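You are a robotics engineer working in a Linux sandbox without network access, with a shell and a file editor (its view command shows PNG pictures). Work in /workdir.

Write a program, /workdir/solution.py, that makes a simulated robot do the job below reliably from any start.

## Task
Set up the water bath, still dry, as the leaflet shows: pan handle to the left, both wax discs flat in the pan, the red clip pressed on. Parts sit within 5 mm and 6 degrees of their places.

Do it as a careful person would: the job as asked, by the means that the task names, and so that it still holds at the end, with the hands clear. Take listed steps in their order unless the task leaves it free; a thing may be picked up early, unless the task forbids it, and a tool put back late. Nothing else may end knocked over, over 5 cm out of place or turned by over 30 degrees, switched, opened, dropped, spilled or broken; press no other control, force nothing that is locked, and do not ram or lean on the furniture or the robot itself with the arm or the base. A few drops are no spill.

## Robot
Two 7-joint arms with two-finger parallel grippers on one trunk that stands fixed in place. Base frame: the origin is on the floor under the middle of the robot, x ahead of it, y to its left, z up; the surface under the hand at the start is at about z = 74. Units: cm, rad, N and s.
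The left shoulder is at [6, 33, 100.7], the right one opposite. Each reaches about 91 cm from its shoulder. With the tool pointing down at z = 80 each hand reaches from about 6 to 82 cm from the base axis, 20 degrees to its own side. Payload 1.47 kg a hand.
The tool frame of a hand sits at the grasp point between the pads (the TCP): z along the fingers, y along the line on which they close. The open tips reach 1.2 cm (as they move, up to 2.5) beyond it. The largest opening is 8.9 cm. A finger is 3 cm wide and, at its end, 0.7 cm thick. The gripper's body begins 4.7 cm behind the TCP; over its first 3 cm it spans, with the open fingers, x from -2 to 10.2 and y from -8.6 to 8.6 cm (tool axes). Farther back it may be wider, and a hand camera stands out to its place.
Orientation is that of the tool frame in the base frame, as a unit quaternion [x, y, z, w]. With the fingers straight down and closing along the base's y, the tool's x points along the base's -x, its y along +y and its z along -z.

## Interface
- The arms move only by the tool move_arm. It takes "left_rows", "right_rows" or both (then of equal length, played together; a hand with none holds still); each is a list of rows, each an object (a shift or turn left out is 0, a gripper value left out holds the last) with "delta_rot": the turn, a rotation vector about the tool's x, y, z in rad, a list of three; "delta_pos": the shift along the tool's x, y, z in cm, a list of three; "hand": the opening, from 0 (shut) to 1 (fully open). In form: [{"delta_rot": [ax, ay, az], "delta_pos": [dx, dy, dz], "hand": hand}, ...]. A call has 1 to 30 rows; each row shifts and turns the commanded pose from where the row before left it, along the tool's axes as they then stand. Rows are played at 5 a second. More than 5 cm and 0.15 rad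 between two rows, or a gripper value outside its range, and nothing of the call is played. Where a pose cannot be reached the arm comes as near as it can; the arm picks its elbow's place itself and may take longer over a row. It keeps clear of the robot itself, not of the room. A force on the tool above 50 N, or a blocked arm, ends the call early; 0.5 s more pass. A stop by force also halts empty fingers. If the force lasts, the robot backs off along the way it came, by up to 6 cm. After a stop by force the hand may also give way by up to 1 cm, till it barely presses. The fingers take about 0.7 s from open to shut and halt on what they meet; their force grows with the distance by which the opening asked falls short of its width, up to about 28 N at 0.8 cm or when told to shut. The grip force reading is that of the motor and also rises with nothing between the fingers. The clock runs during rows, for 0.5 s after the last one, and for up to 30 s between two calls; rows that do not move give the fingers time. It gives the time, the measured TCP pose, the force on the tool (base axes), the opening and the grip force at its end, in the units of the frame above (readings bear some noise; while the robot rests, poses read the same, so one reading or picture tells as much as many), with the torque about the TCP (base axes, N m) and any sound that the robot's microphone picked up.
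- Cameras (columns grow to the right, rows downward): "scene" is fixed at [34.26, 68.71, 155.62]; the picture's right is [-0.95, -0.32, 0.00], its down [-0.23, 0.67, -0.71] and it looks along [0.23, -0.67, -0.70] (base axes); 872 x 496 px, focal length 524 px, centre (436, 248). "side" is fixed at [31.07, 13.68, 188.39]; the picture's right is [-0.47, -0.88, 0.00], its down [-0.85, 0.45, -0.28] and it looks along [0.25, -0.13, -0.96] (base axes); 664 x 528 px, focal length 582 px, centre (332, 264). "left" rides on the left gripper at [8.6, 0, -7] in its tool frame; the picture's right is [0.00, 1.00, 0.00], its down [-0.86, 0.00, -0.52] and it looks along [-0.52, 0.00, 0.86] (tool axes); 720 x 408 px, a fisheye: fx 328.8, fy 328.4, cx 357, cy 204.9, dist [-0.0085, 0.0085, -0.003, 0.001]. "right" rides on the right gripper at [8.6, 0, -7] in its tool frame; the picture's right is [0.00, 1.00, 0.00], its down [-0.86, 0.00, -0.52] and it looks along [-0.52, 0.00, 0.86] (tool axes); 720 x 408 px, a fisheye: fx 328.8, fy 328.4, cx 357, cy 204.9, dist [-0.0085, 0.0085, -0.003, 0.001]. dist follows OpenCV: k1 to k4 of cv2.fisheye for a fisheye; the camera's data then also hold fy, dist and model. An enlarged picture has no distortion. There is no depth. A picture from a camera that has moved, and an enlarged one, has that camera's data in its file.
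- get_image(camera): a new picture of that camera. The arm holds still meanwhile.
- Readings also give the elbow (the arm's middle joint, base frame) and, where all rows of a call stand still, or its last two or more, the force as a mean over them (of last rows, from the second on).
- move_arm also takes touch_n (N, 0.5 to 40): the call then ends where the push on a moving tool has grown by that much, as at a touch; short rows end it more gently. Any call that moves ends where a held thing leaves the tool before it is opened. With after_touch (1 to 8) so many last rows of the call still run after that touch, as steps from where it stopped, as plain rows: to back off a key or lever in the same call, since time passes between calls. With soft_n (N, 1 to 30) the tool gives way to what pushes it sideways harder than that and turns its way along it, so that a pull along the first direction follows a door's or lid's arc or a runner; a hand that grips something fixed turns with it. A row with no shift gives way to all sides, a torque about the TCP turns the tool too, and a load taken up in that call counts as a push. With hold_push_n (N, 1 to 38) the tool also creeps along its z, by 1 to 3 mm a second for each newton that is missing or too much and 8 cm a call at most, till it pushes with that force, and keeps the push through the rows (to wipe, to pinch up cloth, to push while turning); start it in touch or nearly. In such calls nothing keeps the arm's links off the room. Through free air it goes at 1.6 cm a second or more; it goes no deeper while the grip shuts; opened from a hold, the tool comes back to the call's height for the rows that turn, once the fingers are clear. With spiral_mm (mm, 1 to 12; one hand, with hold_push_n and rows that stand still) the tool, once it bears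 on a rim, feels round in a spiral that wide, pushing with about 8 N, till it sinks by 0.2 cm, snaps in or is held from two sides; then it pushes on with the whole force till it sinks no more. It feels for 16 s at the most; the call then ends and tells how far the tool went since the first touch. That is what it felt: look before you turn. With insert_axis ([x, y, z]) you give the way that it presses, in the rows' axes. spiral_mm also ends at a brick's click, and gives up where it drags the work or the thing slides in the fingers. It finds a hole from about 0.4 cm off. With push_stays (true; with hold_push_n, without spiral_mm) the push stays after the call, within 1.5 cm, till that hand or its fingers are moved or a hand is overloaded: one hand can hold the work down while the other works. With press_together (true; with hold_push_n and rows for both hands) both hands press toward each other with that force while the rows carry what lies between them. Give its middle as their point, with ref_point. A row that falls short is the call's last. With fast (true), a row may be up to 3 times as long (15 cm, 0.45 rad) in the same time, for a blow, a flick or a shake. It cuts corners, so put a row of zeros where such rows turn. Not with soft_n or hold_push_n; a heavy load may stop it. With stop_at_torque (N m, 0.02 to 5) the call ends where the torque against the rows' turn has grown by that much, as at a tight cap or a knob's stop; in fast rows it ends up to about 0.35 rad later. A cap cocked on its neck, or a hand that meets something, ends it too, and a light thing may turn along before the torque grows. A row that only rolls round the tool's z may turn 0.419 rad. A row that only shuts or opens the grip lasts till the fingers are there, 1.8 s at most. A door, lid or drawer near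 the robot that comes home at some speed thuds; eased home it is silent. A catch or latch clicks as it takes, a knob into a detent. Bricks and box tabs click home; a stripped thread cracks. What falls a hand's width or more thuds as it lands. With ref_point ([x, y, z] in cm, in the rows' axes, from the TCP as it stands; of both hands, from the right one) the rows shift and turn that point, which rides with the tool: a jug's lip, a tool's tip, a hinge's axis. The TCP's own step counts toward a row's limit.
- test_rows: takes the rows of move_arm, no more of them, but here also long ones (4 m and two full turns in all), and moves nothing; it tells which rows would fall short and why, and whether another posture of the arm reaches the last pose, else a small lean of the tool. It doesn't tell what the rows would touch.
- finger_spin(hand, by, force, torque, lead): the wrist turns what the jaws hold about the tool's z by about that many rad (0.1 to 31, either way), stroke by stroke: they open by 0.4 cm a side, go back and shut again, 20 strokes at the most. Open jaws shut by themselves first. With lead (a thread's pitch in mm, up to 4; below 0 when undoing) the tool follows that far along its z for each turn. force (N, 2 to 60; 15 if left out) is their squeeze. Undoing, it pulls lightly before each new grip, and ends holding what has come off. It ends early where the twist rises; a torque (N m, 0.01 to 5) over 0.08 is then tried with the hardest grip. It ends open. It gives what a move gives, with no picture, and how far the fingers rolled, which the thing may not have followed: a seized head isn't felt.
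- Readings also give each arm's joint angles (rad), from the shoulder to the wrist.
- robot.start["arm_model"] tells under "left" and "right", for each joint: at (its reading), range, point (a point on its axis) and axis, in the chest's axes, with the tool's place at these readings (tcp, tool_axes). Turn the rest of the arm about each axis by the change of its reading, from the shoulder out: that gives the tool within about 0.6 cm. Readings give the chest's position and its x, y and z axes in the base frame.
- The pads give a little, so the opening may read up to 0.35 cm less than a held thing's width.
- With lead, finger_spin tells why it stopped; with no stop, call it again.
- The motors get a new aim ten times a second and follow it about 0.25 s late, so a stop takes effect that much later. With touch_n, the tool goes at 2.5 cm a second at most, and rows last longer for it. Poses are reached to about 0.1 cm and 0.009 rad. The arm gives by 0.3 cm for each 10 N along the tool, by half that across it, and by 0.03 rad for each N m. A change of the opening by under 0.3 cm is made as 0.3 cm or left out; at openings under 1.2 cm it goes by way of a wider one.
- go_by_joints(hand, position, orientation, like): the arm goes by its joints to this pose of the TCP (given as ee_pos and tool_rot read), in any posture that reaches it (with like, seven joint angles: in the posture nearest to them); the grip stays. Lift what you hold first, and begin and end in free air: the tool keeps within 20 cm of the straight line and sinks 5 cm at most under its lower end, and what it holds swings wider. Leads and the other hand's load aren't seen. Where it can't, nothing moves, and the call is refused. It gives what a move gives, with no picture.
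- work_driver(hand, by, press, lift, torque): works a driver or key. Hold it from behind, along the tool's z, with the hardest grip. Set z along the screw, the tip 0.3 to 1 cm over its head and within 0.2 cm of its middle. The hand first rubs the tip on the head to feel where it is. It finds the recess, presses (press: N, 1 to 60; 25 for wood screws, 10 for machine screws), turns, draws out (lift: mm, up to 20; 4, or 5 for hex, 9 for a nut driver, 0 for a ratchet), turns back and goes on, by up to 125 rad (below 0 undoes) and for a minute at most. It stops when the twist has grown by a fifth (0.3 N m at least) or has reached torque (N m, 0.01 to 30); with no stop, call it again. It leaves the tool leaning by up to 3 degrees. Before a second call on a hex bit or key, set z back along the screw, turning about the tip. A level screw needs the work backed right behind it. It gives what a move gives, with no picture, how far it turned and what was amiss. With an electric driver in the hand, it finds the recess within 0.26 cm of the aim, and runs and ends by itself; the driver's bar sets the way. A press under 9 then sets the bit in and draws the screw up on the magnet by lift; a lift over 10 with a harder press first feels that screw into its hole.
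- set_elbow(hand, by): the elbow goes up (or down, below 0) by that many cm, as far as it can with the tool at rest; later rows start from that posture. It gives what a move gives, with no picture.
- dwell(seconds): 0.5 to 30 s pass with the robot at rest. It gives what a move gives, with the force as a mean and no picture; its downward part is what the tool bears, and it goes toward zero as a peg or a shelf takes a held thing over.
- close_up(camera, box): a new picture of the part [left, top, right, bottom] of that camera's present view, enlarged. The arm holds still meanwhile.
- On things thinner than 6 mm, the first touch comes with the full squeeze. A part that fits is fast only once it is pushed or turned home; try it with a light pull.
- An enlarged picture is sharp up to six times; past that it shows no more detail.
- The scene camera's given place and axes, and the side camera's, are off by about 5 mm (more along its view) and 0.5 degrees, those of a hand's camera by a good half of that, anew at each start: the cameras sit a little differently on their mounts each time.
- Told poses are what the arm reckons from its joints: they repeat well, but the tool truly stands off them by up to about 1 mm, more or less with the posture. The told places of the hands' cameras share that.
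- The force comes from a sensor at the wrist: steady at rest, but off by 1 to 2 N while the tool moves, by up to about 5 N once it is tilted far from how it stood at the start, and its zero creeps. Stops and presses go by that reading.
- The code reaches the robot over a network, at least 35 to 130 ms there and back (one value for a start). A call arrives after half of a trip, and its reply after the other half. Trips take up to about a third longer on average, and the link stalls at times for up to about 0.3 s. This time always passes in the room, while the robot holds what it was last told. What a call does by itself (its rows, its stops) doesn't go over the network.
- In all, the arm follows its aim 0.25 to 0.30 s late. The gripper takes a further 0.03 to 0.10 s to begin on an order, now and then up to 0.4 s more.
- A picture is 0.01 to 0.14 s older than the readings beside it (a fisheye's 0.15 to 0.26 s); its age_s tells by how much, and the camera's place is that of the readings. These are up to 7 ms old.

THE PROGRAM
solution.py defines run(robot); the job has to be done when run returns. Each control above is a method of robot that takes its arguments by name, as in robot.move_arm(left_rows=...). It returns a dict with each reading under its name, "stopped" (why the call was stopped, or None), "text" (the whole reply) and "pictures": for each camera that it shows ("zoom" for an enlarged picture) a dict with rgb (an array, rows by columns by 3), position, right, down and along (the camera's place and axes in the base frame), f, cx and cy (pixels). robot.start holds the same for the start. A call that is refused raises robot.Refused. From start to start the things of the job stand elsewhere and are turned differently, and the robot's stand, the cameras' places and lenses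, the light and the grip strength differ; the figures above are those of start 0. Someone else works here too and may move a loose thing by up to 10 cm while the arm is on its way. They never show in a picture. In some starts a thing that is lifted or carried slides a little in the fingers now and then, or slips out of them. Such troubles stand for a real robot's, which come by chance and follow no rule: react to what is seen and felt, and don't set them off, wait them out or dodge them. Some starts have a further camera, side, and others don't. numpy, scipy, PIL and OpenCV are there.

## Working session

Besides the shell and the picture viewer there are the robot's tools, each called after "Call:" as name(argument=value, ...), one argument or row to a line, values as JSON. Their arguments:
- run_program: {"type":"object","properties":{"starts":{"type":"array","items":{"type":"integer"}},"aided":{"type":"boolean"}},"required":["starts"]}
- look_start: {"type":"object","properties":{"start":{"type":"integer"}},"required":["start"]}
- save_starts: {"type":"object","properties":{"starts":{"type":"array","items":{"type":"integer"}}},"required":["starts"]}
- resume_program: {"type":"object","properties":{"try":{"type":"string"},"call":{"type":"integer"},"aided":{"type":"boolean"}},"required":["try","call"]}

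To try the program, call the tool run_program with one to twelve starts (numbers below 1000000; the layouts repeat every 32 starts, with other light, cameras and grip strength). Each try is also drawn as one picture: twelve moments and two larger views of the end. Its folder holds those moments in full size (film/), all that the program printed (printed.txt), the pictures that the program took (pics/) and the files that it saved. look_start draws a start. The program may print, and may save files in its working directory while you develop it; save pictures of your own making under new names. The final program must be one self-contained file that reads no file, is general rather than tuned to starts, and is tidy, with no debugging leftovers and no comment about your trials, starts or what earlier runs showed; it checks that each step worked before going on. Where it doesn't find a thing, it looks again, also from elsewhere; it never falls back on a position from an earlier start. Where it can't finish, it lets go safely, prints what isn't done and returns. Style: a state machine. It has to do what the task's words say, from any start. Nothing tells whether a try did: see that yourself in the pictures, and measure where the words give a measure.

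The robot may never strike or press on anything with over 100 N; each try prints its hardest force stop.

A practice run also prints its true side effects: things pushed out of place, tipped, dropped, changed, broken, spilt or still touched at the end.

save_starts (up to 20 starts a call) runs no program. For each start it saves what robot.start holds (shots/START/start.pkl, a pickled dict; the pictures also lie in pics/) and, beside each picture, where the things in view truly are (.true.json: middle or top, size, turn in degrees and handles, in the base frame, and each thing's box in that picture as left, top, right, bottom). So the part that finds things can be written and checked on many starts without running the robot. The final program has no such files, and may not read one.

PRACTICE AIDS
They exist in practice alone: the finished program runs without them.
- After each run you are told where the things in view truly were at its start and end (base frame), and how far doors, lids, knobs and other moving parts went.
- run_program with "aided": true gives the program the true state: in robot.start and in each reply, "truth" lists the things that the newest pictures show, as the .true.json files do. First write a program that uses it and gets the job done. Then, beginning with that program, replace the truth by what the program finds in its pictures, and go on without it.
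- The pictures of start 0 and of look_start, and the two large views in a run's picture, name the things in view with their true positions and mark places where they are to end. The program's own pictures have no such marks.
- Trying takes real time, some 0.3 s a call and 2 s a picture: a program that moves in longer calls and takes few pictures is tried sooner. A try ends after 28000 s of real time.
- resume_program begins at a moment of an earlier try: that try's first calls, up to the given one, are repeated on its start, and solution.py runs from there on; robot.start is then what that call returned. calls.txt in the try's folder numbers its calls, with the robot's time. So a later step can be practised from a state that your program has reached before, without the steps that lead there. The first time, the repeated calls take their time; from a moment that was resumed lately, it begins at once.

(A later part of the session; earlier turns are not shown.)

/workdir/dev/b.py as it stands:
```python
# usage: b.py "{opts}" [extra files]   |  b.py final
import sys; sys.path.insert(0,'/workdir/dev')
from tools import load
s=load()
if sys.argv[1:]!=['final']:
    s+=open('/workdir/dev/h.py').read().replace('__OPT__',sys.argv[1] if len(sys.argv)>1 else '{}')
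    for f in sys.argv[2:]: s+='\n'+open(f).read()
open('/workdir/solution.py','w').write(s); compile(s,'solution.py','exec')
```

View /workdir/tmp/c180.png

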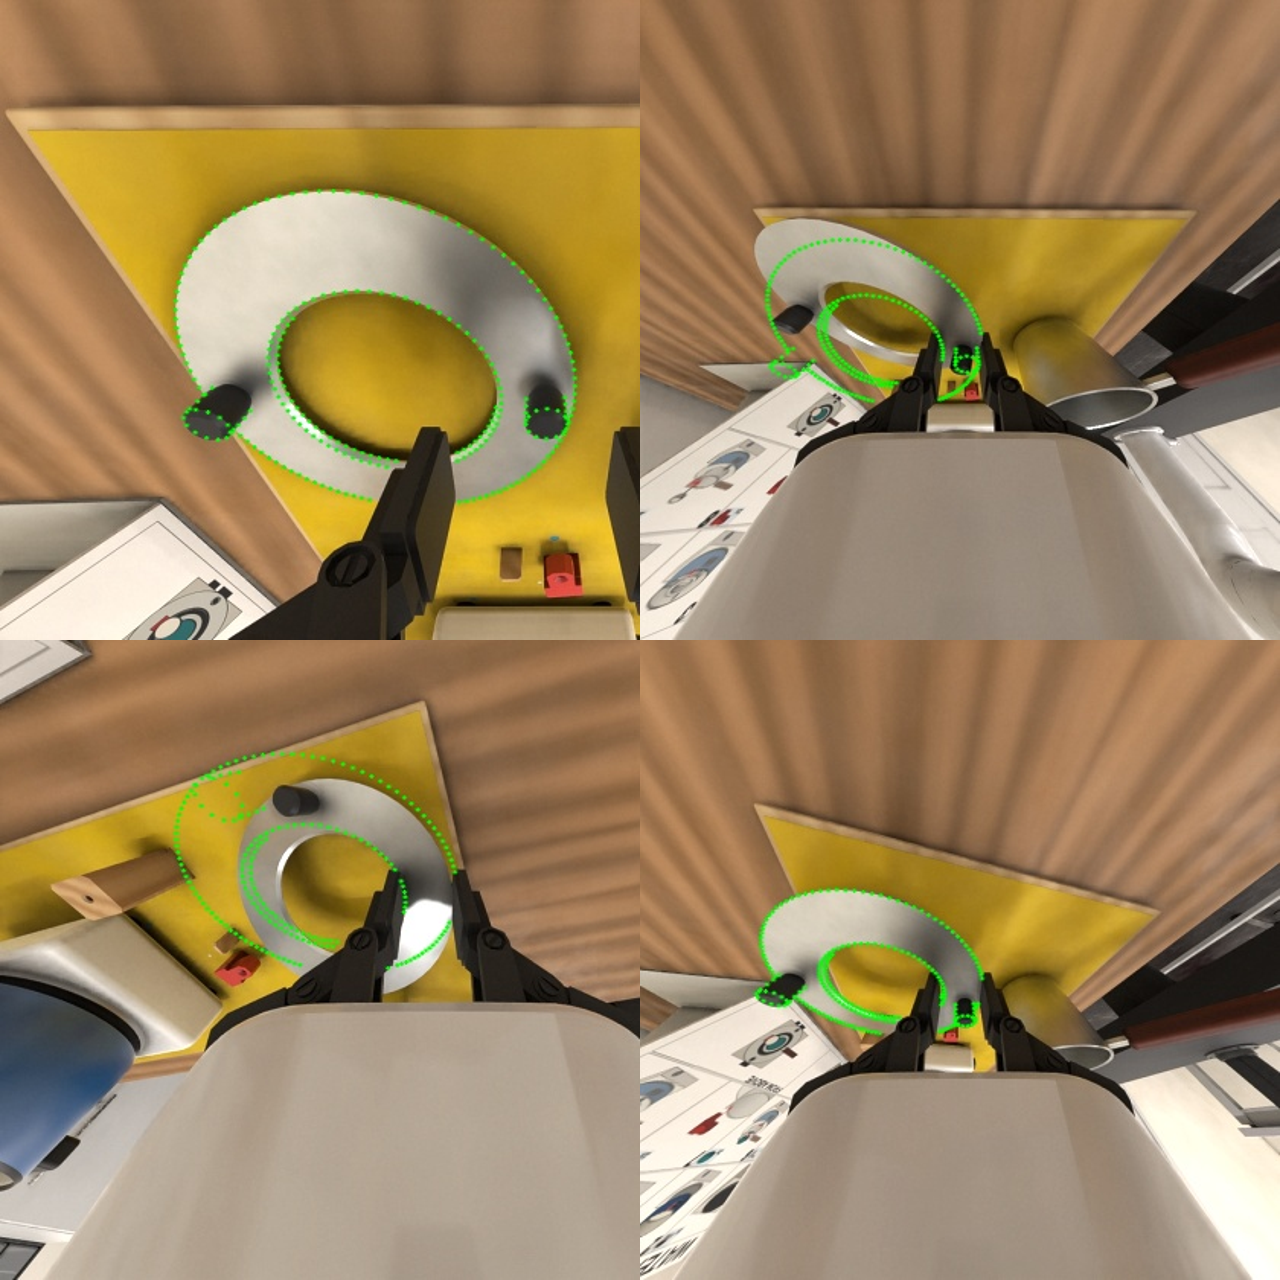

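```bash
cd /workdir && cp -r src tmp/src_bak11 && python3 dev/b.py final && awk 'length>120' solution.py | wc -l && python3 -c "import solution; print('ok')" && wc solution.py && grep -n -i -E 'open\(|pickle|truth|debug|start [0-9]|trial|earlier run|TODO|imwrite|\.save\(|time\.sleep|dwell' solution.py; cat src/00_head.py src/50_arm.py
```

```text
0
ok
  2589  15026 125531 solution.py
1056:        self.reading = self.robot.dwell(seconds=seconds)
"""Set up the water bath as its leaflet shows it.

The parts are found by fitting edge models to close-ups of the hand cameras.  Grasps and
places are chosen against a collision and reach model.  A state machine (`Job`, at the end)
puts the parts on the warmer in the leaflet's order: pot, trivet, collar, pan, wax discs,
clip, thermometer.

    START -> SURVEY -> REVIEW -> CHOOSE -> ... -> REVIEW -> CHOOSE -> FINISH
    each part:  CHOOSE -> CHECK -> PLAN -> PICK -> CARRY (-> ALIGN) -> PLACE -> CHECK (-> PRESS)

SET_DOWN, CLEAR and SHOVE deal with a part that cannot be taken to its seat as it lies.
ADJUST, CENTRE and NUDGE put right what sits a little off.  Any trouble leads to RECOVER and
a new SURVEY.  FINISH leaves the hands clear and tells what is not done.

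Units: cm, N, rad.  A pose is a 4 x 4 matrix in the robot's base frame.
"""
import heapq
import itertools
from contextlib import suppress
from dataclasses import dataclass, field, replace
from enum import Enum, auto
from functools import cached_property, lru_cache

import cv2
import numpy as np
from scipy import ndimage
from scipy.spatial import ConvexHull
from scipy.spatial.transform import Rotation


# ---------------------------------------------------------------------------------------------
# Arms
# ---------------------------------------------------------------------------------------------

MOUNT_SHIFTS = list(itertools.product((-0.5, 0, 0.5), (-0.5, 0, 0.5), (-0.9, 0, 0.9)))
FINGER_BLUR = (0.3, 0.2, 0.1, 0.05, 0.03, 0.02, 0.015)


class Trouble(Exception):
    """A step did not go as planned."""


def tool_down(yaw, lean=0.0):
    """Fingers down and the camera on the side `yaw`, then leant so that they point that way."""
    return turn(yaw * EZ) @ turn(-lean * EY) @ np.diag([1.0, -1, -1])


def camera_over(eye, R):
    """The tool pose with the axes R whose camera is at a point."""
    return pose(eye - R @ CAMERA_MOUNT[:3, 3], R)


class Chain:
    """An arm's joints, to tell beforehand what it can reach.  All works on stacks of poses."""

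    SPARE, LEAST_ELBOW_BEND, MOST_FOREARM_ROLL, LEAST_WRIST_BEND = 0.22, 0.78, 2.0, 0.25

    def __init__(self, model, chest, tool):
        self.rest, self.tool = np.array(model["at"]), tool
        self.points = apply(chest, model["point"])
        self.axes = unit(model["axis"]) @ chest[:3, :3].T
        self.low, self.high = np.transpose(np.add(model["range"], [self.SPARE, -self.SPARE]))
        self.low[3:6] = self.LEAST_ELBOW_BEND, -self.MOST_FOREARM_ROLL, self.LEAST_WRIST_BEND
        self.high[4] = self.MOST_FOREARM_ROLL

    def forward(self, joints):
        """Tool poses, and the joints' axes and points."""
        R, p = np.tile(np.eye(3), (len(joints), 1, 1)), np.zeros((len(joints), 3))
        axes, points = [], []
        for axis, point, angle in zip(self.axes, self.points, (joints - self.rest).T):
            axes.append(R @ axis)
            points.append(R @ point + p)
            R = R @ turn(np.outer(angle, axis))
            p = points[-1] - R @ point
        moved = np.tile(np.eye(4), (len(joints), 1, 1))
        moved[:, :3, :3], moved[:, :3, 3] = R, p
        return moved @ self.tool, np.stack(axes, axis=1), np.stack(points, axis=1)

    def solve(self, targets, seed=None, slack=0.2):
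        """Joint angles for tool poses, and which of the poses are in easy reach."""
        targets = np.asarray(targets)
        joints = self._guess(targets) if seed is None else np.array(seed, float)
        for _ in range(18):
            tools, axes, points = self.forward(joints)
            twist = rotvec(targets[:, :3, :3] @ tools[:, :3, :3].transpose(0, 2, 1))
            miss = np.hstack([targets[:, :3, 3] - tools[:, :3, 3], 25 * twist])
            rates = np.concatenate([np.cross(axes, tools[:, None, :3, 3] - points), 25 * axes], 2)
            ease = -joints * [0, 0, 0.3, 0, 0.05, 0, 0]
            rest = miss - np.einsum("nj,njk->nk", ease, rates)
            pull = np.linalg.solve(rates.transpose(0, 2, 1) @ rates + np.eye(6), rest[..., None])
            step = ease + (rates @ pull)[..., 0]
            joints += step / np.maximum(1, np.abs(step).max(axis=1, keepdims=True) / 0.5)
            joints[:, :6] = np.clip(joints[:, :6], self.low[:6], self.high[:6])
        if seed is None:
            joints[:, 6] = wrap(joints[:, 6])
        return joints, (np.linalg.norm(miss, axis=1) < slack) & (np.abs(joints[:, 6]) < self.high[6] + slack / 10)

    def _guess(self, targets):
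        wrist = targets[:, :3, 3] - 25 * targets[:, :3, 2] - self.points[0]
        joints = np.tile([0, 0.2, 0, 1.8, 0, 1.2, 0], (len(targets), 1)).astype(float)
        joints[:, 0] = np.arctan2(wrist[:, 1], wrist[:, 0]) * self.axes[0, 2]
        tools, axes, _ = self.forward(joints)
        twist = rotvec(targets[:, :3, :3] @ tools[:, :3, :3].transpose(0, 2, 1))
        joints[:, 6] = np.sum(twist * axes[:, 6], axis=1)
        return joints

    def strain(self, joints):
        """A cost for postures near the limits of reach, or with the upper arm leaning back."""
        excess = [0.05 - joints[:, 1], 1.15 - joints[:, 3], np.abs(joints[:, 4]) - 0.9,
                  0.6 - joints[:, 5], np.abs(joints[:, 6]) - 2.3]
        return np.array([2, 3, 0.5, 2, 2]) @ np.maximum(excess, 0)


class Arm:
    """One arm with its readings and its camera."""

    def __init__(self, robot, side):
        self.robot, self.side, self.reading = robot, side, robot.start
        chest = pose(robot.start["chest position"], np.transpose(robot.start["chest axes"]))
        self.chain = Chain(robot.start["arm_model"][side], chest, self.tool)
        self.outward = np.sign(self.chain.points[0, 1])
        self.aim = self.seen_tool = self.tool
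        self.lens = robot.start["pictures"][side]
        self.camera_error, self.calibrated = np.eye(4), False
        self.camera_doubt = (0.2 * DEG) ** 2 * np.eye(3)
        self.heard = ""
        self.parking = pose((56, 50 * self.outward, 111), tool_down(0))

    def read(self, name):
        return np.array(self.reading[f"{self.side}_{name}"], float)

    @property
    def tool(self):
        return pose(self.read("ee_pos"), Rotation.from_quat(self.read("tool_rot")).as_matrix())

    @property
    def gap(self):
        return float(self.read("finger_gap"))

    @property
    def joints(self):
        return self.read("joint angles")

    @property
    def push(self):
        """The force with which the tool bears down."""
        return self.read("contact_force")[2]

    def rows_to(self, targets, step, turn_step):
        """Rows that lead the commanded pose through the targets, with the pose after each.  The robot
        takes shifts in whole tenths of a millimetre, so each row makes up for the rounding of the last."""
        rows, poses, last = [], [], self.aim
        for target in targets:
            distance, angle = separation(last, target)
            count, first = int(max(distance / step, angle / turn_step)) + 1, last
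            for k in range(1, count + 1):
                change = inverse(last) @ blend(first, target, k / count)
                shift, twist = change[:3, 3].round(2), rotvec(change[:3, :3]).round(4)
                last = last @ pose(shift, turn(twist))
                rows.append({"delta_pos": shift.tolist(), "delta_rot": twist.tolist()})
                poses.append(last)
        return rows, poses

    def play(self, rows, **options):
        """One call of move_arm.  Returns why it stopped early, or None."""
        self.reading = self.robot.move_arm(**{self.side + "_rows": rows}, **options)
        self.heard += str(self.reading.get("heard") or "")
        return self.reading["stopped"]

    def move(self, targets, step=3.5, turn_step=0.13, gap=None, **options):
        """Go through the target poses; the fingers narrow to `gap` first, or widen to it last.
        Returns why the arm stopped early, or None."""
        rows, poses = self.rows_to(targets, step, turn_step)
        if gap is not None:
            rows[0 if gap < self.gap else -1]["hand"] = float(np.clip(gap / FULL_GAP, 0, 1))
        for first in range(0, len(rows), 30):
            stopped = self.play(rows[first:first + 30], **options)
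            self.aim = self.tool if stopped else poses[first:first + 30][-1]
            if stopped:
                return stopped
        return None

    def follow(self, path, **options):
        """Go through poses in free air, and make sure of having arrived."""
        stopped = self.move(path, **options)
        if stopped:
            raise Trouble(f"the {self.side} arm {stopped}")
        miss = separation(self.tool, path[-1])[0]
        if miss > 0.25:
            self.rest()
        if miss > 1.0:
            raise Trouble(f"the {self.side} arm fell short")

    def set_gap(self, gap):
        self.play([{"hand": float(np.clip(gap / FULL_GAP, 0, 1))}])

    def squeeze(self, width):
        """Shut the fingers firmly on a thing of some width.  Returns whether anything holds them apart."""
        asked = max(width - 1.0, 0.0)
        self.set_gap(asked)
        return self.gap - asked > min(0.3, width / 2)

    def rest(self, seconds=0.5):
        """Stand still, and go on from where the tool has truly come to."""
        self.reading = self.robot.dwell(seconds=seconds)
        self.aim = self.tool

    @property
    def swivel(self):
        """How far the elbow has wandered from standing upright."""
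        return abs(self.joints[2])

    def raise_elbow(self):
        self.reading = self.robot.set_elbow(hand=self.side, by=15)
        self.aim = self.tool

    def go_by_joints(self, target):
        joints = self.chain.solve([target])[0][0]
        self.reading = self.robot.go_by_joints(
            hand=self.side, position=target[:3, 3].tolist(),
            orientation=Rotation.from_matrix(target[:3, :3]).as_quat().tolist(),
            like=joints.tolist())
        self.aim = target

    def look(self, points=None):
        """A close-up of some points of the base frame, or of the middle of the camera's view."""
        self.rest()
        size = np.array(self.lens["rgb"].shape[1::-1])
        middle, half = size / 2, size[1] / 2
        if points is not None:
            local = apply(inverse(self.tool @ CAMERA_MOUNT), points)
            spread = self.lens["f"] * angle_between(local, EZ)[:, None] * unit(local[:, :2])
            pixels = np.clip(spread + [self.lens["cx"], self.lens["cy"]], 0, size)
            half = np.clip(np.ptp(pixels, axis=0).max() / 2 + 10, 40, half)
            middle = np.clip((pixels.min(axis=0) + pixels.max(axis=0)) / 2, half, size - half)
        corners = np.concatenate([middle - half, middle + half])
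        picture = self.robot.close_up(camera=self.side, box=[int(c) for c in corners])["pictures"]["zoom"]
        axes = np.transpose([picture[name] for name in ("right", "down", "along")])
        told = pose(picture["position"], Rotation.from_matrix(axes).as_matrix())
        self.seen_tool = told @ inverse(CAMERA_MOUNT)
        return View(picture, told @ self.camera_error, [(fingers_shape(self.gap), self.seen_tool)])

    def calibrate(self):
        """Find how the camera truly sits on its mount from where it sees the fingers."""
        errors = []
        for gap in (6.5, 3.0):
            self.set_gap(gap)
            view = self.look(apply(self.tool, box_corners(both(1.6), both(gap / 2 + 1.6), (-2.5, finger_reach(gap)))))
            fingers, tool = view.covers.pop()
            starts = [shifted(tool, view.camera[:3, :3] @ shift) for shift in MOUNT_SHIFTS]
            fit = max((fit_shape(fingers, start, [view], blur=FINGER_BLUR, hold=ON_MOUNT) for start in starts),
                      key=lambda fit: fit.score)
            if fit.score > 0.5:
                errors.append(inverse(view.camera) @ tool @ inverse(fit.pose) @ view.camera)
        self.calibrated = len(errors) == 2 and separation(*errors)[0] < 0.12
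        if errors:
            self.camera_error = self.camera_error @ blend(errors[0], errors[-1], 0.5)

    def reconcile(self, views, points):
        """Two views have put one thing at two points.  Turn the camera about the fingers, where it
        is known best, so that such views agree better (a step of a Kalman filter)."""
        fingers = inverse(CAMERA_MOUNT)[:3, 3]
        first, second = (np.cross(view.camera[:3, :3].T, point - apply(view.camera, fingers)).T
                         for view, point in zip(views, points))
        rates, sights = first - second, unit([point - view.eye for view, point in zip(views, points)])
        noise = 0.07 ** 2 * np.eye(3) + 0.1 ** 2 * sights.T @ sights
        gain = self.camera_doubt @ rates.T @ np.linalg.inv(rates @ self.camera_doubt @ rates.T + noise)
        self.camera_doubt = self.camera_doubt - gain @ rates @ self.camera_doubt
        step = np.concatenate([np.zeros(3), gain @ (points[1] - points[0])])
        self.camera_error = self.camera_error @ nudged(np.eye(4), step, fingers)
```

```bash
cd /workdir && cat src/60_parts.py
```

```text
# ---------------------------------------------------------------------------------------------
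# The parts, their grasps and their places
# ---------------------------------------------------------------------------------------------

@dataclass(eq=False)
class Grasp:
    """The TCP's pose in a part's frame, the width between the pads, how poor a hold it is, and
    whether it serves to seat the part or only to move it about."""
    tool: np.ndarray
    width: float
    cost: float = 0.0
    seats: bool = True


def pinches(point, across, down, width, bite, leans, spins=(0,), cost=0.0, slide=1.0, seats=True):
    """Grasps that close along `across` on a point, with the pads' lowest corner `bite` past it.
    They lean about the closing line, slide towards that corner, and spin about the part's z."""
    grasps = []
    for spin, lean, y in itertools.product(spins, leans, (across, -across)):
        z = turn(lean * DEG * across) @ down
        x = np.cross(y, z)
        dip = x @ down
        aside = np.clip(3 * dip, -slide, slide)
        depth = (bite - (PAD_CORNER - abs(aside)) * abs(dip)) / (z @ down)
        tool = pose(point - aside * x + (depth - finger_reach(width)) * z, np.column_stack([x, y, z]))
        grasps.append(Grasp(pose(R=turn(spin * EZ)) @ tool, width, cost + abs(lean) / 50, seats))
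    return grasps


def touches(point, leans):
    """Poses of the shut fingertips, with their face or their lowest corner just over a point."""
    grasps = []
    for yaw, lean in itertools.product(yaws(12), leans):
        R = tool_down(yaw, lean * DEG)
        tip = (-np.sign(lean) * (PAD_CORNER - 0.1), 0, finger_reach(0))
        grasps.append(Grasp(pose(point + 0.5 * EZ - R @ tip, R), 0, abs(lean) / 10))
    return grasps


def either_way(*angles):
    """Zero, and each angle with either sign."""
    return [0] + [sign * angle for angle in angles for sign in both(1)]


def either_side(point, across, down, width, bite, leans, cost=1.0, slide=0.0):
    """Grasps that only move a thing about, and their mirror images in y where those differ."""
    return [grasp for mirror in ((1, 1, 1), (1, -1, 1))[:1 + bool(down[1])]
            for grasp in pinches(np.multiply(point, mirror), across, unit(down) * mirror, width, bite, leans,
                                 cost=cost, slide=slide, seats=False)]


POT_GRASPS = pinches((6.94, 0, 4.8), EX, -EZ, 0.44, 1.5, either_way(15, 30), yaws(24), slide=0)
TRIVET_GRASPS = (pinches((0.6, 0, 1.0), EY, -EZ, 7.58, 0.75, either_way(8, 16, 30), yaws(3), slide=0)
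                 + pinches((2.92, 0, 1.0), EX, -EZ, 1.73, 0.75, either_way(10), cost=0.5, slide=0,
                           spins=[(gap + off) * DEG for gap in (60, 180, 300) for off in either_way(10, 20)])
                 + pinches((5.6, 0, 1.0), EY, -EZ, 0.54, 0.75, either_way(15, 30, 45), yaws(3), 1.5, slide=0))
COLLAR_GRASPS = pinches((5.85, 0, 0.9), EX, -EZ, 3.49, 0.65, either_way(8, 16), yaws(24), slide=0)
PAN_GRASPS = (pinches((4.13, 0, 7.2), unit(EX - 0.078 * EZ), unit(-EZ - 0.078 * EX), 0.6, 1.4,
                      either_way(15, 30, 45), yaws(24)[2:-1], slide=0)
              + pinches((-7.8, 0, 7.8), EY, -EZ, 1.74, 1.3, either_way(15, 30, 45), cost=1.5, slide=0)
              + either_side((-7.8, 0, 7.82), EZ, EY, 1.37, 1.2, either_way(15, 30))
              + either_side((TAB_X, 1.0, 10.1), EX, (0, 1, -0.45), 0.3, 0, either_way(10)))
DISC_GRASPS = (pinches((0, 0, 1.1), EX, -EZ, 5.18, 0.7, either_way(4, 8), yaws(8, np.pi), slide=0)
               + pinches((0, 0, 1.1), EX, -EZ, 5.18, 0.8, either_way(16, 30, 45)[1:], yaws(8, np.pi), seats=False)
               + pinches((0, 0, 0.8), EZ, -EX, 1.6, 0.5, [0], yaws(12), 1.0, seats=False))
CLIP_GRASPS = (pinches((SLOT_X, 0, 1.5), EY, -EZ, 2.36, 0.9, either_way(10, 20, 30, 45, 60))
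               + pinches((0, 0, 1.6), EX, -EZ, 3.28, 0.9, either_way(10, 20, 30, 45, 60), cost=1.5)
               + pinches((SLOT_X, 0, 1.5), EY, -EZ, 2.36, 0.2, either_way(30), cost=2.0, slide=0, seats=False)
               + [grasp for point, across, down, width in (
                   ((0.45, 0, 1.2), EY, (1, 0, -1), 2.36), ((0.45, 0, 1.0), EY, (1, 0, 1), 2.36),
                   ((0, 0, 1.2), EX, (0, 1, -1), 3.28))
                  for grasp in either_side(point, across, down, width, 0, [0])]
               + [grasp for point, across, down, width in (
                   ((0, 0, 1.6), EX, EY, 3.28), ((SLOT_X, 0, 1.1), EZ, EY, 2.2),
                   ((0, 0, 1.2), EX, EZ, 3.28), ((SLOT_X, 0, 1.1), EY, EZ, 2.36),
                   ((0.6, 0, 1.1), EY, EX, 2.36), ((0.6, 0, 1.1), EZ, EX, 2.2))
                  for grasp in either_side(point, across, down, width, 0.65, either_way(15, 30, 45, 60), slide=0.7)
                  + either_side(point, across, down, width, -0.1, [0], 2.0)]
               + [grasp for point, across, down, width in (
                   ((-1.45, 0, 1.6), EY, -EZ, 1.6), ((-1.45, 0, 1.6), EY, EZ, 1.6), ((-0.9, 0, 1.6), EY, EX, 1.6),
                   ((-1.45, 0, 1.6), EZ, EY, 1.2), ((-0.9, 0, 1.6), EZ, EX, 1.2),
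                   ((SLOT_X, 0, 0.6), EX, EZ, 1.38), ((SLOT_X, 0, -0.7), EX, EY, 1.38))
                  for grasp in either_side(point, across, down, width, 0.1, [0], 2.5)])
DIAL_GRASPS = pinches((0, 0, 0.6), EY, -EX, 3.78, 1.3, (0, -15, -25, -35, -45, -55), yaws(24), slide=0.6)
THERMOMETER_GRASPS = ([grasp for grasp in DIAL_GRASPS if grasp.tool[2, 0] < 1e-6]
                      + [grasp for z, bite, cost in ((-3.0, 1.1, 1.5), (-3.0, 0.6, 2.0), (-5.5, 0.6, 2.5))
                         for grasp in pinches((0, 0, z), EY, -EX, 0.34, bite, either_way(20, 45),
                                              yaws(24), cost, 0, seats=False)]
                      + pinches((0, 0, 0.5), EZ, -EX, 1.4, -0.65, [0], yaws(24), 3.0, seats=False))
CLIP_TOUCHES = touches((SLOT_X, 0, CLIP_TOP), either_way(12, 24))
DISC_TOUCHES = touches((0, 0, 1.6), either_way(12, 24))
LOOSE_TOUCHES = touches(np.zeros(3), either_way(15, 30, 45, 60))

ANY_SPIN = yaws(24)
ASKEW = 3.0, 1.5, 20 * DEG
CLOSE_BLUR = (0.4, 0.25, 0.15, 0.08, 0.05, 0.03)


@dataclass(eq=False)
class Part:
    """A thing of the job.  Its seat lies at `offset` from its `base`, and `spins` are the turns
    about its axis that leave it as it is.  A part that `follows` is fitted to its base.

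    On its way down it is clear of the rest `hover` above its seat, has `play` to the sides, which
    the camera may misjudge by `doubt`, and can no longer miss from `guided` above its seat.  It is
    let go at one of the heights `falls`, and is in its seat within a `leeway` of distance, height
    and tilt.  If it has tumbled, it may be righted by way of `halfway`.
    At first it may be on one of its `stands`; `misses` are poses at which it was sought in vain."""
    name: str
    looks: Looks
    grasps: list = ()
    spins: tuple = (0.0,)
    base: "Part" = None
    offset: tuple = (0, 0, 0)
    follows: bool = False
    hover: float = 0.0
    play: tuple = (0.15, 0.15)
    doubt: tuple = (0.15, 0.15)
    guided: float = 1.0
    falls: tuple = (0.0,)
    leeway: tuple = (1.8, 0.6, 4 * DEG)
    halfway: tuple = ()
    stands: list = ()
    misses: list = field(default_factory=list)
    pose: np.ndarray = None
    placed: bool = False
    picks: int = 0
    adjustments: int = 0

    @property
    def shape(self):
        return self.looks.shape

    def outline(self, scale):
        """Its corners in the base frame, spread about its middle by a factor."""
        return apply(self.pose, self.shape.centre + scale * (self.shape.outline - self.shape.centre))

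    @property
    def top(self):
        """The point over its middle that is as high as the part."""
        return np.append(apply(self.pose, self.shape.centre)[:2], self.outline(1)[:, 2].max())

    @property
    def foot(self):
        return self.top - np.ptp(self.outline(1)[:, 2]) * EZ

    def alike(self, T):
        """The poses that cannot be told from T."""
        return [T @ pose(R=turn(spin * EZ)) for spin in self.spins]

    def nearest_alike(self, T, other):
        return min(self.alike(T), key=lambda same: separation(same, other)[1])

    def errors(self, place):
        """By what level distance and by what angle the part misses a place."""
        points = [np.zeros(3)] + [self.shape.centre] * (len(self.spins) == 1)
        distance = np.linalg.norm((apply(self.pose, points) - apply(place, points))[:, :2], axis=1).max()
        if self.spins is ANY_SPIN:
            return distance, angle_between(self.pose[:3, 2], place[:3, 2])
        return distance, separation(self.pose, self.nearest_alike(place, self.pose))[1]

    def rests_on(self, other):
        """Whether it is in its place and borne by the other part, if only by way of more parts."""
        return self.placed and self.base is not None and (self.base is other or self.base.rests_on(other))

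    def fit(self, starts, views, others, hold=None):
        """The best fit to some views, searching narrowly and widely from each of some poses.
        The first is the likeliest, and a spin that does not show stays as it is there."""
        def worth(fit):
            distance, angle = separation(fit.pose, starts[0])
            return fit.score * fit.count ** 0.25 * (1 - 0.03 * distance - 0.3 * angle)

        fits = [fit_shape(self.shape, start, views, others, CLOSE_BLUR[widest:], hold)
                for start in starts for widest in (3, 2, 0)]
        if self.spins is ANY_SPIN:
            R = starts[0][:3, :3]
            for fit in fits:
                fit.pose = pose(fit.pose[:3, 3], turn_onto(R[:, 2], fit.pose[:3, 2]) @ R)
        return max(fits, key=worth)

    def settled(self, fit, views, others):
        """A fit, set level if the views bear that out as well."""
        if tilt(fit.pose) < 12 * DEG:
            level = self.fit([levelled(fit.pose, self.shape.centre)], views, others, LEVEL)
            if level.score > fit.score - 0.04 or self.base is None:
                return level
        return fit


class Scene:
    """What is known to stand where.  The parts are in the leaflet's order."""

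    def __init__(self):
        self.warmer = Part("warmer", WARMER_LOOKS, placed=True)
        self.pot = Part("pot", POT_LOOKS, POT_GRASPS, yaws(2), self.warmer, (0, 0, PLATE_TOP), hover=2.0)
        self.trivet = Part("trivet", TRIVET_LOOKS, TRIVET_GRASPS, yaws(3), self.pot, (0, 0, 0.47),
                           hover=7.3, falls=(0, 0.3, 0.6, 1.2))
        self.collar = Part("collar", COLLAR_LOOKS, COLLAR_GRASPS, yaws(2), self.pot, (0, 0, 5.33),
                           hover=2.5, guided=0.55)
        self.pan = Part("pan", PAN_LOOKS, PAN_GRASPS, (0,), self.collar, (0, 0, -3.3), hover=6.2,
                        play=(0.25, 0.25), doubt=(0.25, 0.25))
        self.discs = [Part(f"{name} wax disc", DISC_LOOKS, DISC_GRASPS, ANY_SPIN, self.pan, (0, 0, z),
                           hover=3.0, falls=np.array([7.7, 8.2]) - z, leeway=(1.8, 0.8, 20 * DEG))
                      for name, z in (("lower", 0.35), ("upper", 1.95))]
        self.clip = Part("clip", CLIP_LOOKS, CLIP_GRASPS, (0,), self.pan, (TAB_X - SLOT_X, 0, 8.65),
                         follows=True, hover=3.2, play=(0.025, 0.15), doubt=(0.1, 0.15), guided=1.1,
                         leeway=(0.5, 0.6, 9 * DEG), halfway=CLIP_ON_END, stands=ON_PEG)
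        self.thermometer = Part("thermometer", THERMOMETER_LOOKS, THERMOMETER_GRASPS, ANY_SPIN, self.clip,
                                (EYE_X, 0, CLIP_TOP + 1.0), follows=True, hover=8.0, play=(0.12, 0.12),
                                doubt=(0.12, 0.12), guided=4.0, leeway=(0.9, 0.6, 9 * DEG), stands=IN_BLOCK)
        self.parts = [self.pot, self.trivet, self.collar, self.pan, *self.discs, self.clip, self.thermometer]
        self.covers = {self.pot: self.collar, self.trivet: self.collar, self.discs[0]: self.discs[1],
                       self.clip: self.thermometer}
        self.leaflet = None

    @property
    def board_level(self):
        return 0.0 if self.warmer.pose is None else self.warmer.pose[2, 3]

    @property
    def table_level(self):
        return self.board_level - BOARD_THICKNESS

    def ground(self):
        return [(shape, self.warmer.pose) for shape in (BOARD, TABLE) if self.warmer.pose is not None]

    def fixtures(self):
        if self.warmer.pose is None:
            return []
        return [(shape, self.warmer.pose) for shape in (BLOCK, PEG)] + [self.leaflet] * bool(self.leaflet)

    def things(self, without=None):
        """All that stands on the ground, as (shape, pose) pairs."""
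        return self.fixtures() + [(part.shape, part.pose) for part in [self.warmer] + self.parts
                                  if part is not without and part.pose is not None]

    def let_fall(self, part):
        """Take a part that has left the fingers to lie on whatever was under it."""
        under = self.things(part) + self.ground()
        while part.pose[2, 3] > self.table_level and clearance(part.shape, part.pose, under, 1) > 0.5:
            part.pose = shifted(part.pose, -0.5 * EZ)

    def follow_collar(self):
        """The collar's skirt sits in the pot, so the bath has gone wherever the collar has."""
        slack = (self.collar.pose - self.pot.pose)[:3, 3] - self.collar.offset
        if abs(slack[2]) < 0.6 and tilt(self.collar.pose) < 2 * DEG:
            shift = unit(slack * [1, 1, 0]) * max(np.linalg.norm(slack[:2]) - COLLAR_PLAY, 0)
            for part in self.parts:
                if part.placed and part is not self.collar:
                    part.pose = shifted(part.pose, shift)

    def neighbours(self, part):
        """The loose parts that lie close to one."""
        return [other for other in self.parts if not (other is part or other.placed or other.pose is None)
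                and clearance(part.shape, part.pose, [(other.shape, other.pose)], 2.5) < 2.5]

    def before(self, part):
        return self.parts[:self.parts.index(part)]

    def after(self, part):
        return self.parts[self.parts.index(part) + 1:]

    def things_at_turn(self, part):
        """What will stand around when all parts before this one are in their places.  A pan that
        is yet to come is given room for its handle."""
        pan_to_come = self.pan in self.before(part) and not self.pan.placed
        return (self.fixtures() + [(HANDLE_ROOM, self.seat(self.pan))] * pan_to_come
                + [(p.shape, p.pose if p.placed else self.seat(p)) for p in [self.warmer] + self.before(part)]
                + [(p.shape, p.pose) for p in self.after(part) if p.pose is not None])

    def in_turn(self, part):
        return all(earlier.placed for earlier in self.before(part))

    def in_sight(self):
        """The parts of the bath that no other covers."""
        return [part for part in self.parts if part.placed and not (part in self.covers and self.covers[part].placed)]

    def seat(self, part, share=0.5):
        """Where a part belongs.  Unless it follows its base, it is lined up a `share` of the way
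        from that to the warmer."""
        base = part.base.pose if part.base.placed else self.seat(part.base)
        if not part.follows:
            axis = shifted(self.warmer.pose, (base[2, 3] - self.board_level) * EZ)
            base = blend(levelled(part.base.nearest_alike(base, axis), np.zeros(3)), axis, share)
        return base @ pose(part.offset)

    def way_to_seat(self, part, share=0.5):
        """The level shift that would bring a part to its seat."""
        return (self.seat(part, share) - part.pose)[:3, 3] * [1, 1, 0]

    def seated(self, part):
        """Whether a part lies in its seat, if perhaps a little shifted or turned.  One that carries
        others may also be askew, as it has to be put right where it is."""
        seat = self.seat(part)
        distance, angle = part.errors(seat)
        carries = not part.follows and any(other.rests_on(part) for other in self.parts)
        most_distance, most_height, most_tilt = ASKEW if carries else part.leeway
        return (distance < most_distance and angle < 25 * DEG
                and abs(part.pose[2, 3] - seat[2, 3]) < most_height and tilt(part.pose) < most_tilt)

    def within(self, part, most_distance, most_angle):
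        """Whether a part is well lined up with both its base and the warmer."""
        return np.all(np.less([part.errors(self.seat(part, share)) for share in (0, 1)], (most_distance, most_angle)))
```

Call:
run_program(
  starts=[21,22,23,24,25,26,27,28,29,30,31],
)

```text
start 21: the program ran to its end; ended at 933 s after 505 calls; force stops 0; side effects: none; picture: runs/060_start21/film.png
truly, at the start (base frame, cm): enamel pot middle [69.5, 36.5, 78.3], turned 0.0 degrees; trivet middle [47.0, 29.6, 76.1], turned -93.0 degrees; steam collar middle [71.0, -27.7, 76.7], turned 12.0 degrees; melting pan middle [51.6, -18.3, 80.4], turned -116.0 degrees; wax disc middle [48.7, 16.9, 76.1], turned 95.0 degrees; wax disc middle [63.0, 22.5, 76.1], turned -90.0 degrees; dial thermometer middle [75.3, 16.8, 77.2], turned -98.0 degrees; thermometer clip middle [56.7, -3.5, 76.4], turned -122.0 degrees; wax warmer middle [62.4, 8.0, 78.2], turned -90.0 degrees; yellow work board middle [62.0, 8.0, 76.9], turned -90.0 degrees
truly, at the end (base frame, cm): enamel pot middle [63.1, 8.0, 84.1], turned -90.0 degrees; trivet middle [61.9, 8.6, 82.3], turned 150.0 degrees; steam collar middle [63.1, 8.1, 87.8], turned 90.0 degrees; melting pan middle [63.1, 12.9, 88.2], turned -90.0 degrees; wax disc middle [63.1, 7.9, 84.3], turned -68.0 degrees; wax disc middle [63.0, 8.0, 85.9], turned -2.0 degrees; dial thermometer middle [63.2, 5.1, 91.7], turned 1.0 degrees; thermometer clip middle [63.1, 4.3, 92.8], turned -91.0 degrees
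The water bath is set up.

start 22: the program ran to its end; ended at 889 s after 492 calls; force stops 0; side effects: none; picture: runs/060_start22/film.png
truly, at the start (base frame, cm): enamel pot middle [71.8, 33.8, 78.3], turned -79.0 degrees; trivet middle [51.4, 28.2, 76.2], turned 9.0 degrees; steam collar middle [74.1, -36.4, 76.7], turned 97.0 degrees; melting pan middle [56.7, -36.8, 80.4], turned 99.0 degrees; wax disc middle [54.1, 4.3, 76.1], turned 139.0 degrees; wax disc middle [68.0, 12.5, 76.1], turned -90.0 degrees; dial thermometer middle [79.4, -7.5, 77.2], turned 146.0 degrees; thermometer clip middle [70.1, -14.2, 76.4], turned 0.0 degrees; wax warmer middle [67.4, -2.0, 78.2], turned -90.0 degrees; yellow work board middle [67.0, -2.0, 76.9], turned -90.0 degrees
truly, at the end (base frame, cm): enamel pot middle [68.2, -2.0, 84.1], turned -89.0 degrees; trivet middle [68.2, -3.4, 82.3], turned -89.0 degrees; steam collar middle [68.1, -1.9, 87.8], turned 91.0 degrees; melting pan middle [68.1, 2.7, 88.2], turned -91.0 degrees; wax disc middle [68.1, -2.0, 84.3], turned 141.0 degrees; wax disc middle [68.2, -2.1, 85.9], turned -75.0 degrees; dial thermometer middle [68.1, -4.9, 91.7], turned -19.0 degrees; thermometer clip middle [68.0, -5.8, 92.8], turned -91.0 degrees
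The water bath is set up.

start 23: the program ran to its end; ended at 972 s after 516 calls; force stops 0; side effects: none; picture: runs/060_start23/film.png
truly, at the start (base frame, cm): enamel pot middle [69.5, 26.5, 78.3], turned 0.0 degrees; trivet middle [52.8, 36.0, 76.1], turned 162.0 degrees; steam collar middle [71.9, -35.1, 76.7], turned 92.0 degrees; melting pan middle [50.0, -39.0, 80.4], turned 28.0 degrees; wax disc middle [51.5, 10.7, 76.1], turned -81.0 degrees; wax disc middle [62.0, 11.8, 76.1], turned -96.0 degrees; dial thermometer middle [75.4, -2.8, 77.2], turned -150.0 degrees; thermometer clip middle [58.3, -14.8, 76.4], turned 38.0 degrees; wax warmer middle [62.4, -2.0, 78.2], turned -90.0 degrees; yellow work board middle [62.0, -2.0, 76.9], turned -90.0 degrees
truly, at the end (base frame, cm): enamel pot middle [63.0, -1.7, 84.1], turned -90.0 degrees; trivet middle [64.2, -1.1, 82.3], turned 30.0 degrees; steam collar middle [63.1, -1.8, 87.8], turned 91.0 degrees; melting pan middle [63.1, 3.0, 88.2], turned -90.0 degrees; wax disc middle [63.1, -1.9, 84.3], turned -151.0 degrees; wax disc middle [63.2, -2.0, 85.9], turned -132.0 degrees; dial thermometer middle [63.2, -4.7, 91.7], turned 162.0 degrees; thermometer clip middle [63.1, -5.6, 92.8], turned -90.0 degrees
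The water bath is set up.

start 24: the program ran to its end; ended at 2804 s after 1472 calls; force stops 0; side effects: steam collar on the floor; picture: runs/060_start24/film.png
truly, at the start (base frame, cm): enamel pot middle [72.6, 45.0, 78.3], turned -139.0 degrees; trivet middle [47.2, 35.0, 76.1], turned 54.0 degrees; steam collar middle [70.7, -29.5, 76.7], turned 82.0 degrees; melting pan middle [52.2, -18.8, 80.4], turned -118.0 degrees; wax disc middle [51.9, 22.4, 76.1], turned 73.0 degrees; wax disc middle [68.6, 21.9, 76.1], turned -78.0 degrees; dial thermometer middle [49.3, -4.5, 77.2], turned -14.0 degrees; thermometer clip middle [67.4, -6.5, 76.4], turned 96.0 degrees; wax warmer middle [62.4, 8.0, 78.2], turned -90.0 degrees; yellow work board middle [62.0, 8.0, 76.9], turned -90.0 degrees
truly, at the end (base frame, cm): enamel pot middle [63.1, 7.9, 84.1], turned -90.0 degrees; trivet middle [64.3, 8.8, 82.3], turned 30.0 degrees; steam collar middle [108.0, -56.4, 1.5], turned -122.0 degrees; melting pan middle [52.6, -16.2, 78.9], turned -114.0 degrees; wax disc middle [51.9, 22.4, 76.1], turned 73.0 degrees; wax disc middle [70.0, 28.1, 76.1], turned -32.0 degrees; dial thermometer middle [48.9, -4.4, 77.2], turned -14.0 degrees; thermometer clip middle [62.0, -16.0, 76.4], turned 46.0 degrees
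carry: the collar sits badly in the fingers
pick: the collar is not seen in the fingers
choose: the collar is not in sight
choose: the collar is not in sight
choose: the collar is not in sight
choose: the collar is not in sight
choose: the collar is not in sight
choose: the collar is not in sight
choose: the collar is not in sight
choose: the collar is not in sight
choose: the collar is not in sight
choose: the collar is not in sight
choose: the collar is not in sight
choose: the collar is not in sight
choose: the collar is not in sight
choose: the collar is not in sight
choose: the collar is not in sight
choose: the collar is not in sight
choose: the collar is not in sight
choose: the collar is not in sight
choose: the collar is not in sight
choose: the collar is not in sight
choose: the collar is not in sight
choose: the collar is not in sight
Not done: the collar is not in place; the pan is not in place; the lower wax disc is not in place; the upper wax disc is not in place; the clip is not in place; the thermometer is not in place

start 25: the program ran to its end; ended at 923 s after 506 calls; force stops 0; side effects: none; picture: runs/060_start25/film.png
truly, at the start (base frame, cm): enamel pot middle [74.5, 21.5, 78.3], turned 0.0 degrees; trivet middle [57.4, 29.8, 76.1], turned 27.0 degrees; steam collar middle [77.2, -39.3, 76.7], turned 92.0 degrees; melting pan middle [57.5, -32.2, 80.4], turned -90.0 degrees; wax disc middle [51.8, 4.0, 76.1], turned 118.0 degrees; wax disc middle [62.5, 16.1, 76.1], turned -77.0 degrees; dial thermometer middle [75.6, 4.6, 77.2], turned -65.0 degrees; thermometer clip middle [61.1, -19.2, 76.4], turned 59.0 degrees; wax warmer middle [67.4, -7.0, 78.2], turned -90.0 degrees; yellow work board middle [67.0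, -7.0, 76.9], turned -90.0 degrees
truly, at the end (base frame, cm): enamel pot middle [68.0, -6.9, 84.1], turned -90.0 degrees; trivet middle [67.9, -8.2, 82.3], turned -90.0 degrees; steam collar middle [68.1, -6.8, 87.8], turned 90.0 degrees; melting pan middle [68.1, -2.0, 88.2], turned -91.0 degrees; wax disc middle [67.9, -6.8, 84.3], turned -132.0 degrees; wax disc middle [67.8, -6.9, 85.9], turned -112.0 degrees; dial thermometer middle [67.9, -9.7, 91.7], turned -18.0 degrees; thermometer clip middle [67.9, -10.6, 92.8], turned -93.0 degrees
The water bath is set up.

start 26: the program ran to its end; ended at 1005 s after 524 calls; force stops 0; side effects: none; picture: runs/060_start26/film.png
truly, at the start (base frame, cm): enamel pot middle [74.6, 30.0, 78.3], turned 17.0 degrees; trivet middle [55.3, 35.9, 76.1], turned -53.0 degrees; steam collar middle [78.1, -34.9, 76.7], turned 77.0 degrees; melting pan middle [53.6, -39.0, 80.4], turned 40.0 degrees; wax disc middle [49.8, 13.0, 75.7], turned -56.0 degrees; wax disc middle [64.8, 13.2, 76.1], turned -86.0 degrees; dial thermometer middle [55.2, -13.8, 77.2], turned 81.0 degrees; thermometer clip middle [70.8, -14.9, 76.4], turned 91.0 degrees
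truly, at the end (base frame, cm): enamel pot middle [68.1, -2.0, 84.1], turned -90.0 degrees; trivet middle [66.9, -1.4, 82.3], turned 150.0 degrees; steam collar middle [68.1, -1.9, 87.8], turned 90.0 degrees; melting pan middle [68.2, 2.9, 88.2], turned -90.0 degrees; wax disc middle [68.2, -1.9, 85.9], turned 144.0 degrees; wax disc middle [68.3, -1.8, 84.3], turned -26.0 degrees; dial thermometer middle [68.2, -4.7, 91.7], turned 167.0 degrees; thermometer clip middle [68.2, -5.6, 92.8], turned -92.0 degrees
The water bath is set up.

start 27: the program ran to its end; ended at 1012 s after 551 calls; force stops 0; side effects: none; picture: runs/060_start27/film.png
truly, at the start (base frame, cm): enamel pot middle [74.3, 35.8, 78.3], turned 179.0 degrees; trivet middle [55.7, 35.6, 76.1], turned -141.0 degrees; steam collar middle [71.6, -25.0, 76.7], turned -88.0 degrees; melting pan middle [57.5, -22.2, 80.4], turned -90.0 degrees; wax disc middle [57.9, 21.1, 76.1], turned -48.0 degrees; wax disc middle [75.5, 16.1, 76.1], turned 76.0 degrees; dial thermometer middle [52.2, 5.5, 75.9], turned -68.0 degrees; thermometer clip middle [68.2, -14.2, 76.4], turned -11.0 degrees
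truly, at the end (base frame, cm): enamel pot middle [68.1, 3.0, 84.1], turned 90.0 degrees; trivet middle [68.2, 1.7, 82.3], turned -90.0 degrees; steam collar middle [68.1, 3.0, 87.8], turned -91.0 degrees; melting pan middle [68.2, 7.9, 88.2], turned -91.0 degrees; wax disc middle [68.1, 3.0, 85.9], turned 40.0 degrees; wax disc middle [68.2, 3.0, 84.3], turned 169.0 degrees; dial thermometer middle [68.0, 0.3, 91.7], turned 15.0 degrees; thermometer clip middle [68.0, -0.6, 92.8], turned -92.0 degrees
pick: the fingers missed the lower wax disc
The water bath is set up.

start 28: the program ran to its end; ended at 929 s after 511 calls; force stops 0; side effects: none; picture: runs/060_start28/film.png
truly, at the start (base frame, cm): enamel pot middle [72.1, 40.6, 78.3], turned -134.0 degrees; trivet middle [48.7, 22.8, 76.1], turned 92.0 degrees; steam collar middle [71.8, -31.6, 76.7], turned 75.0 degrees; melting pan middle [52.5, -22.2, 80.4], turned -90.0 degrees; wax disc middle [47.3, 9.0, 76.1], turned 61.0 degrees; wax disc middle [65.2, 16.6, 76.1], turned 56.0 degrees; dial thermometer middle [75.5, 10.1, 77.2], turned -125.0 degrees; thermometer clip middle [77.6, -12.3, 76.4], turned -85.0 degrees; wax warmer middle [62.4, 3.0, 78.2], turned -90.0 degrees; yellow work board middle [62.0, 3.0, 76.9], turned -90.0 degrees
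truly, at the end (base frame, cm): enamel pot middle [63.1, 3.1, 84.1], turned -90.0 degrees; trivet middle [61.9, 3.8, 82.3], turned 150.0 degrees; steam collar middle [63.0, 3.1, 87.8], turned 90.0 degrees; melting pan middle [63.0, 7.9, 88.2], turned -90.0 degrees; wax disc middle [63.1, 3.2, 84.3], turned -141.0 degrees; wax disc middle [63.0, 3.2, 85.9], turned 57.0 degrees; dial thermometer middle [63.1, 0.2, 91.7], turned -26.0 degrees; thermometer clip middle [63.0, -0.6, 92.8], turned -90.0 degrees
The water bath is set up.

start 29: the program ran to its end; ended at 980 s after 515 calls; force stops 0; side effects: none; picture: runs/060_start29/film.png
truly, at the start (base frame, cm): enamel pot middle [71.9, 34.5, 78.3], turned 95.0 degrees; trivet middle [47.9, 30.9, 76.1], turned 66.0 degrees; steam collar middle [69.0, -25.5, 76.7], turned -90.0 degrees; melting pan middle [49.4, -32.2, 80.4], turned -10.0 degrees; wax disc middle [47.6, 17.9, 76.1], turned -47.0 degrees; wax disc middle [68.8, 16.3, 76.1], turned 7.0 degrees; dial thermometer middle [73.1, -14.3, 77.2], turned 96.0 degrees; thermometer clip middle [62.3, -14.2, 76.4], turned -14.0 degrees; wax warmer middle [62.4, 3.0, 78.2], turned -90.0 degrees; yellow work board middle [62.0, 3.0, 76.9], turned -90.0 degrees
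truly, at the end (base frame, cm): enamel pot middle [63.1, 3.3, 84.1], turned 90.0 degrees; trivet middle [63.0, 1.9, 82.3], turned -90.0 degrees; steam collar middle [63.1, 3.2, 87.8], turned -90.0 degrees; melting pan middle [63.2, 8.0, 88.2], turned -91.0 degrees; wax disc middle [63.2, 3.2, 84.3], turned 42.0 degrees; wax disc middle [63.1, 3.2, 85.9], turned -73.0 degrees; dial thermometer middle [63.1, 0.3, 91.7], turned 174.0 degrees; thermometer clip middle [63.1, -0.6, 92.8], turned -92.0 degrees
pick: the upper wax disc is not where it was
The water bath is set up.

start 30: the program ran to its end; ended at 910 s after 495 calls; force stops 0; side effects: none; picture: runs/060_start30/film.png
truly, at the start (base frame, cm): enamel pot middle [70.8, 36.8, 78.2], turned -85.0 degrees; trivet middle [46.3, 32.2, 76.2], turned -55.0 degrees; steam collar middle [69.3, -34.8, 76.7], turned 72.0 degrees; melting pan middle [52.2, -33.5, 80.4], turned 79.0 degrees; wax disc middle [60.0, 17.6, 76.1], turned -133.0 degrees; wax disc middle [74.1, 12.4, 76.1], turned 7.0 degrees; dial thermometer middle [46.8, -11.5, 77.2], turned -175.0 degrees; thermometer clip middle [76.0, -12.1, 76.4], turned 159.0 degrees; wax warmer middle [62.4, -2.0, 78.2], turned -90.0 degrees; yellow work board middle [62.0, -2.0, 76.9], turned -90.0 degrees
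truly, at the end (base frame, cm): enamel pot middle [63.2, -2.2, 84.1], turned -90.0 degrees; trivet middle [64.3, -1.4, 82.3], turned 30.0 degrees; steam collar middle [63.1, -2.1, 87.8], turned 91.0 degrees; melting pan middle [63.0, 2.8, 88.2], turned -89.0 degrees; wax disc middle [63.0, -2.2, 85.9], turned -113.0 degrees; wax disc middle [63.1, -2.2, 84.3], turned -62.0 degrees; dial thermometer middle [63.2, -4.9, 91.7], turned -149.0 degrees; thermometer clip middle [63.1, -5.8, 92.8], turned -90.0 degrees
pick: the pot is not where it was
The water bath is set up.

start 31: the program ran to its end; ended at 1037 s after 558 calls; force stops 0; side effects: none; picture: runs/060_start31/film.png
truly, at the start (base frame, cm): enamel pot middle [63.1, 35.1, 78.3], turned -92.0 degrees; trivet middle [45.0, 41.1, 75.9], turned 91.0 degrees; steam collar middle [69.7, -15.3, 76.7], turned 13.0 degrees; melting pan middle [50.4, -23.7, 80.4], turned 71.0 degrees; wax disc middle [46.7, 26.9, 76.1], turned 175.0 degrees; wax disc middle [56.3, 22.1, 76.1], turned -29.0 degrees; dial thermometer middle [76.7, 10.2, 77.2], turned -178.0 degrees; thermometer clip middle [62.0, -2.5, 76.4], turned -6.0 degrees; wax warmer middle [62.4, 8.0, 78.2], turned -90.0 degrees; yellow work board middle [62.0, 8.0, 76.9], turned -90.0 degrees
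truly, at the end (base frame, cm): enamel pot middle [63.0, 8.3, 84.1], turned 91.0 degrees; trivet middle [61.8, 9.0, 82.3], turned 150.0 degrees; steam collar middle [63.1, 8.1, 87.8], turned -90.0 degrees; melting pan middle [63.1, 13.1, 88.2], turned -91.0 degrees; wax disc middle [63.1, 8.3, 84.3], turned -143.0 degrees; wax disc middle [63.0, 8.2, 85.9], turned -80.0 degrees; dial thermometer middle [63.0, 5.4, 91.7], turned -28.0 degrees; thermometer clip middle [62.9, 4.5, 92.8], turned -91.0 degrees
carry: the right arm stopped in row 7 (right hand): the held thing left the tool; the commanded pose is now the measured one
pick: the fingers missed the lower wax disc
The water bath is set up.
```

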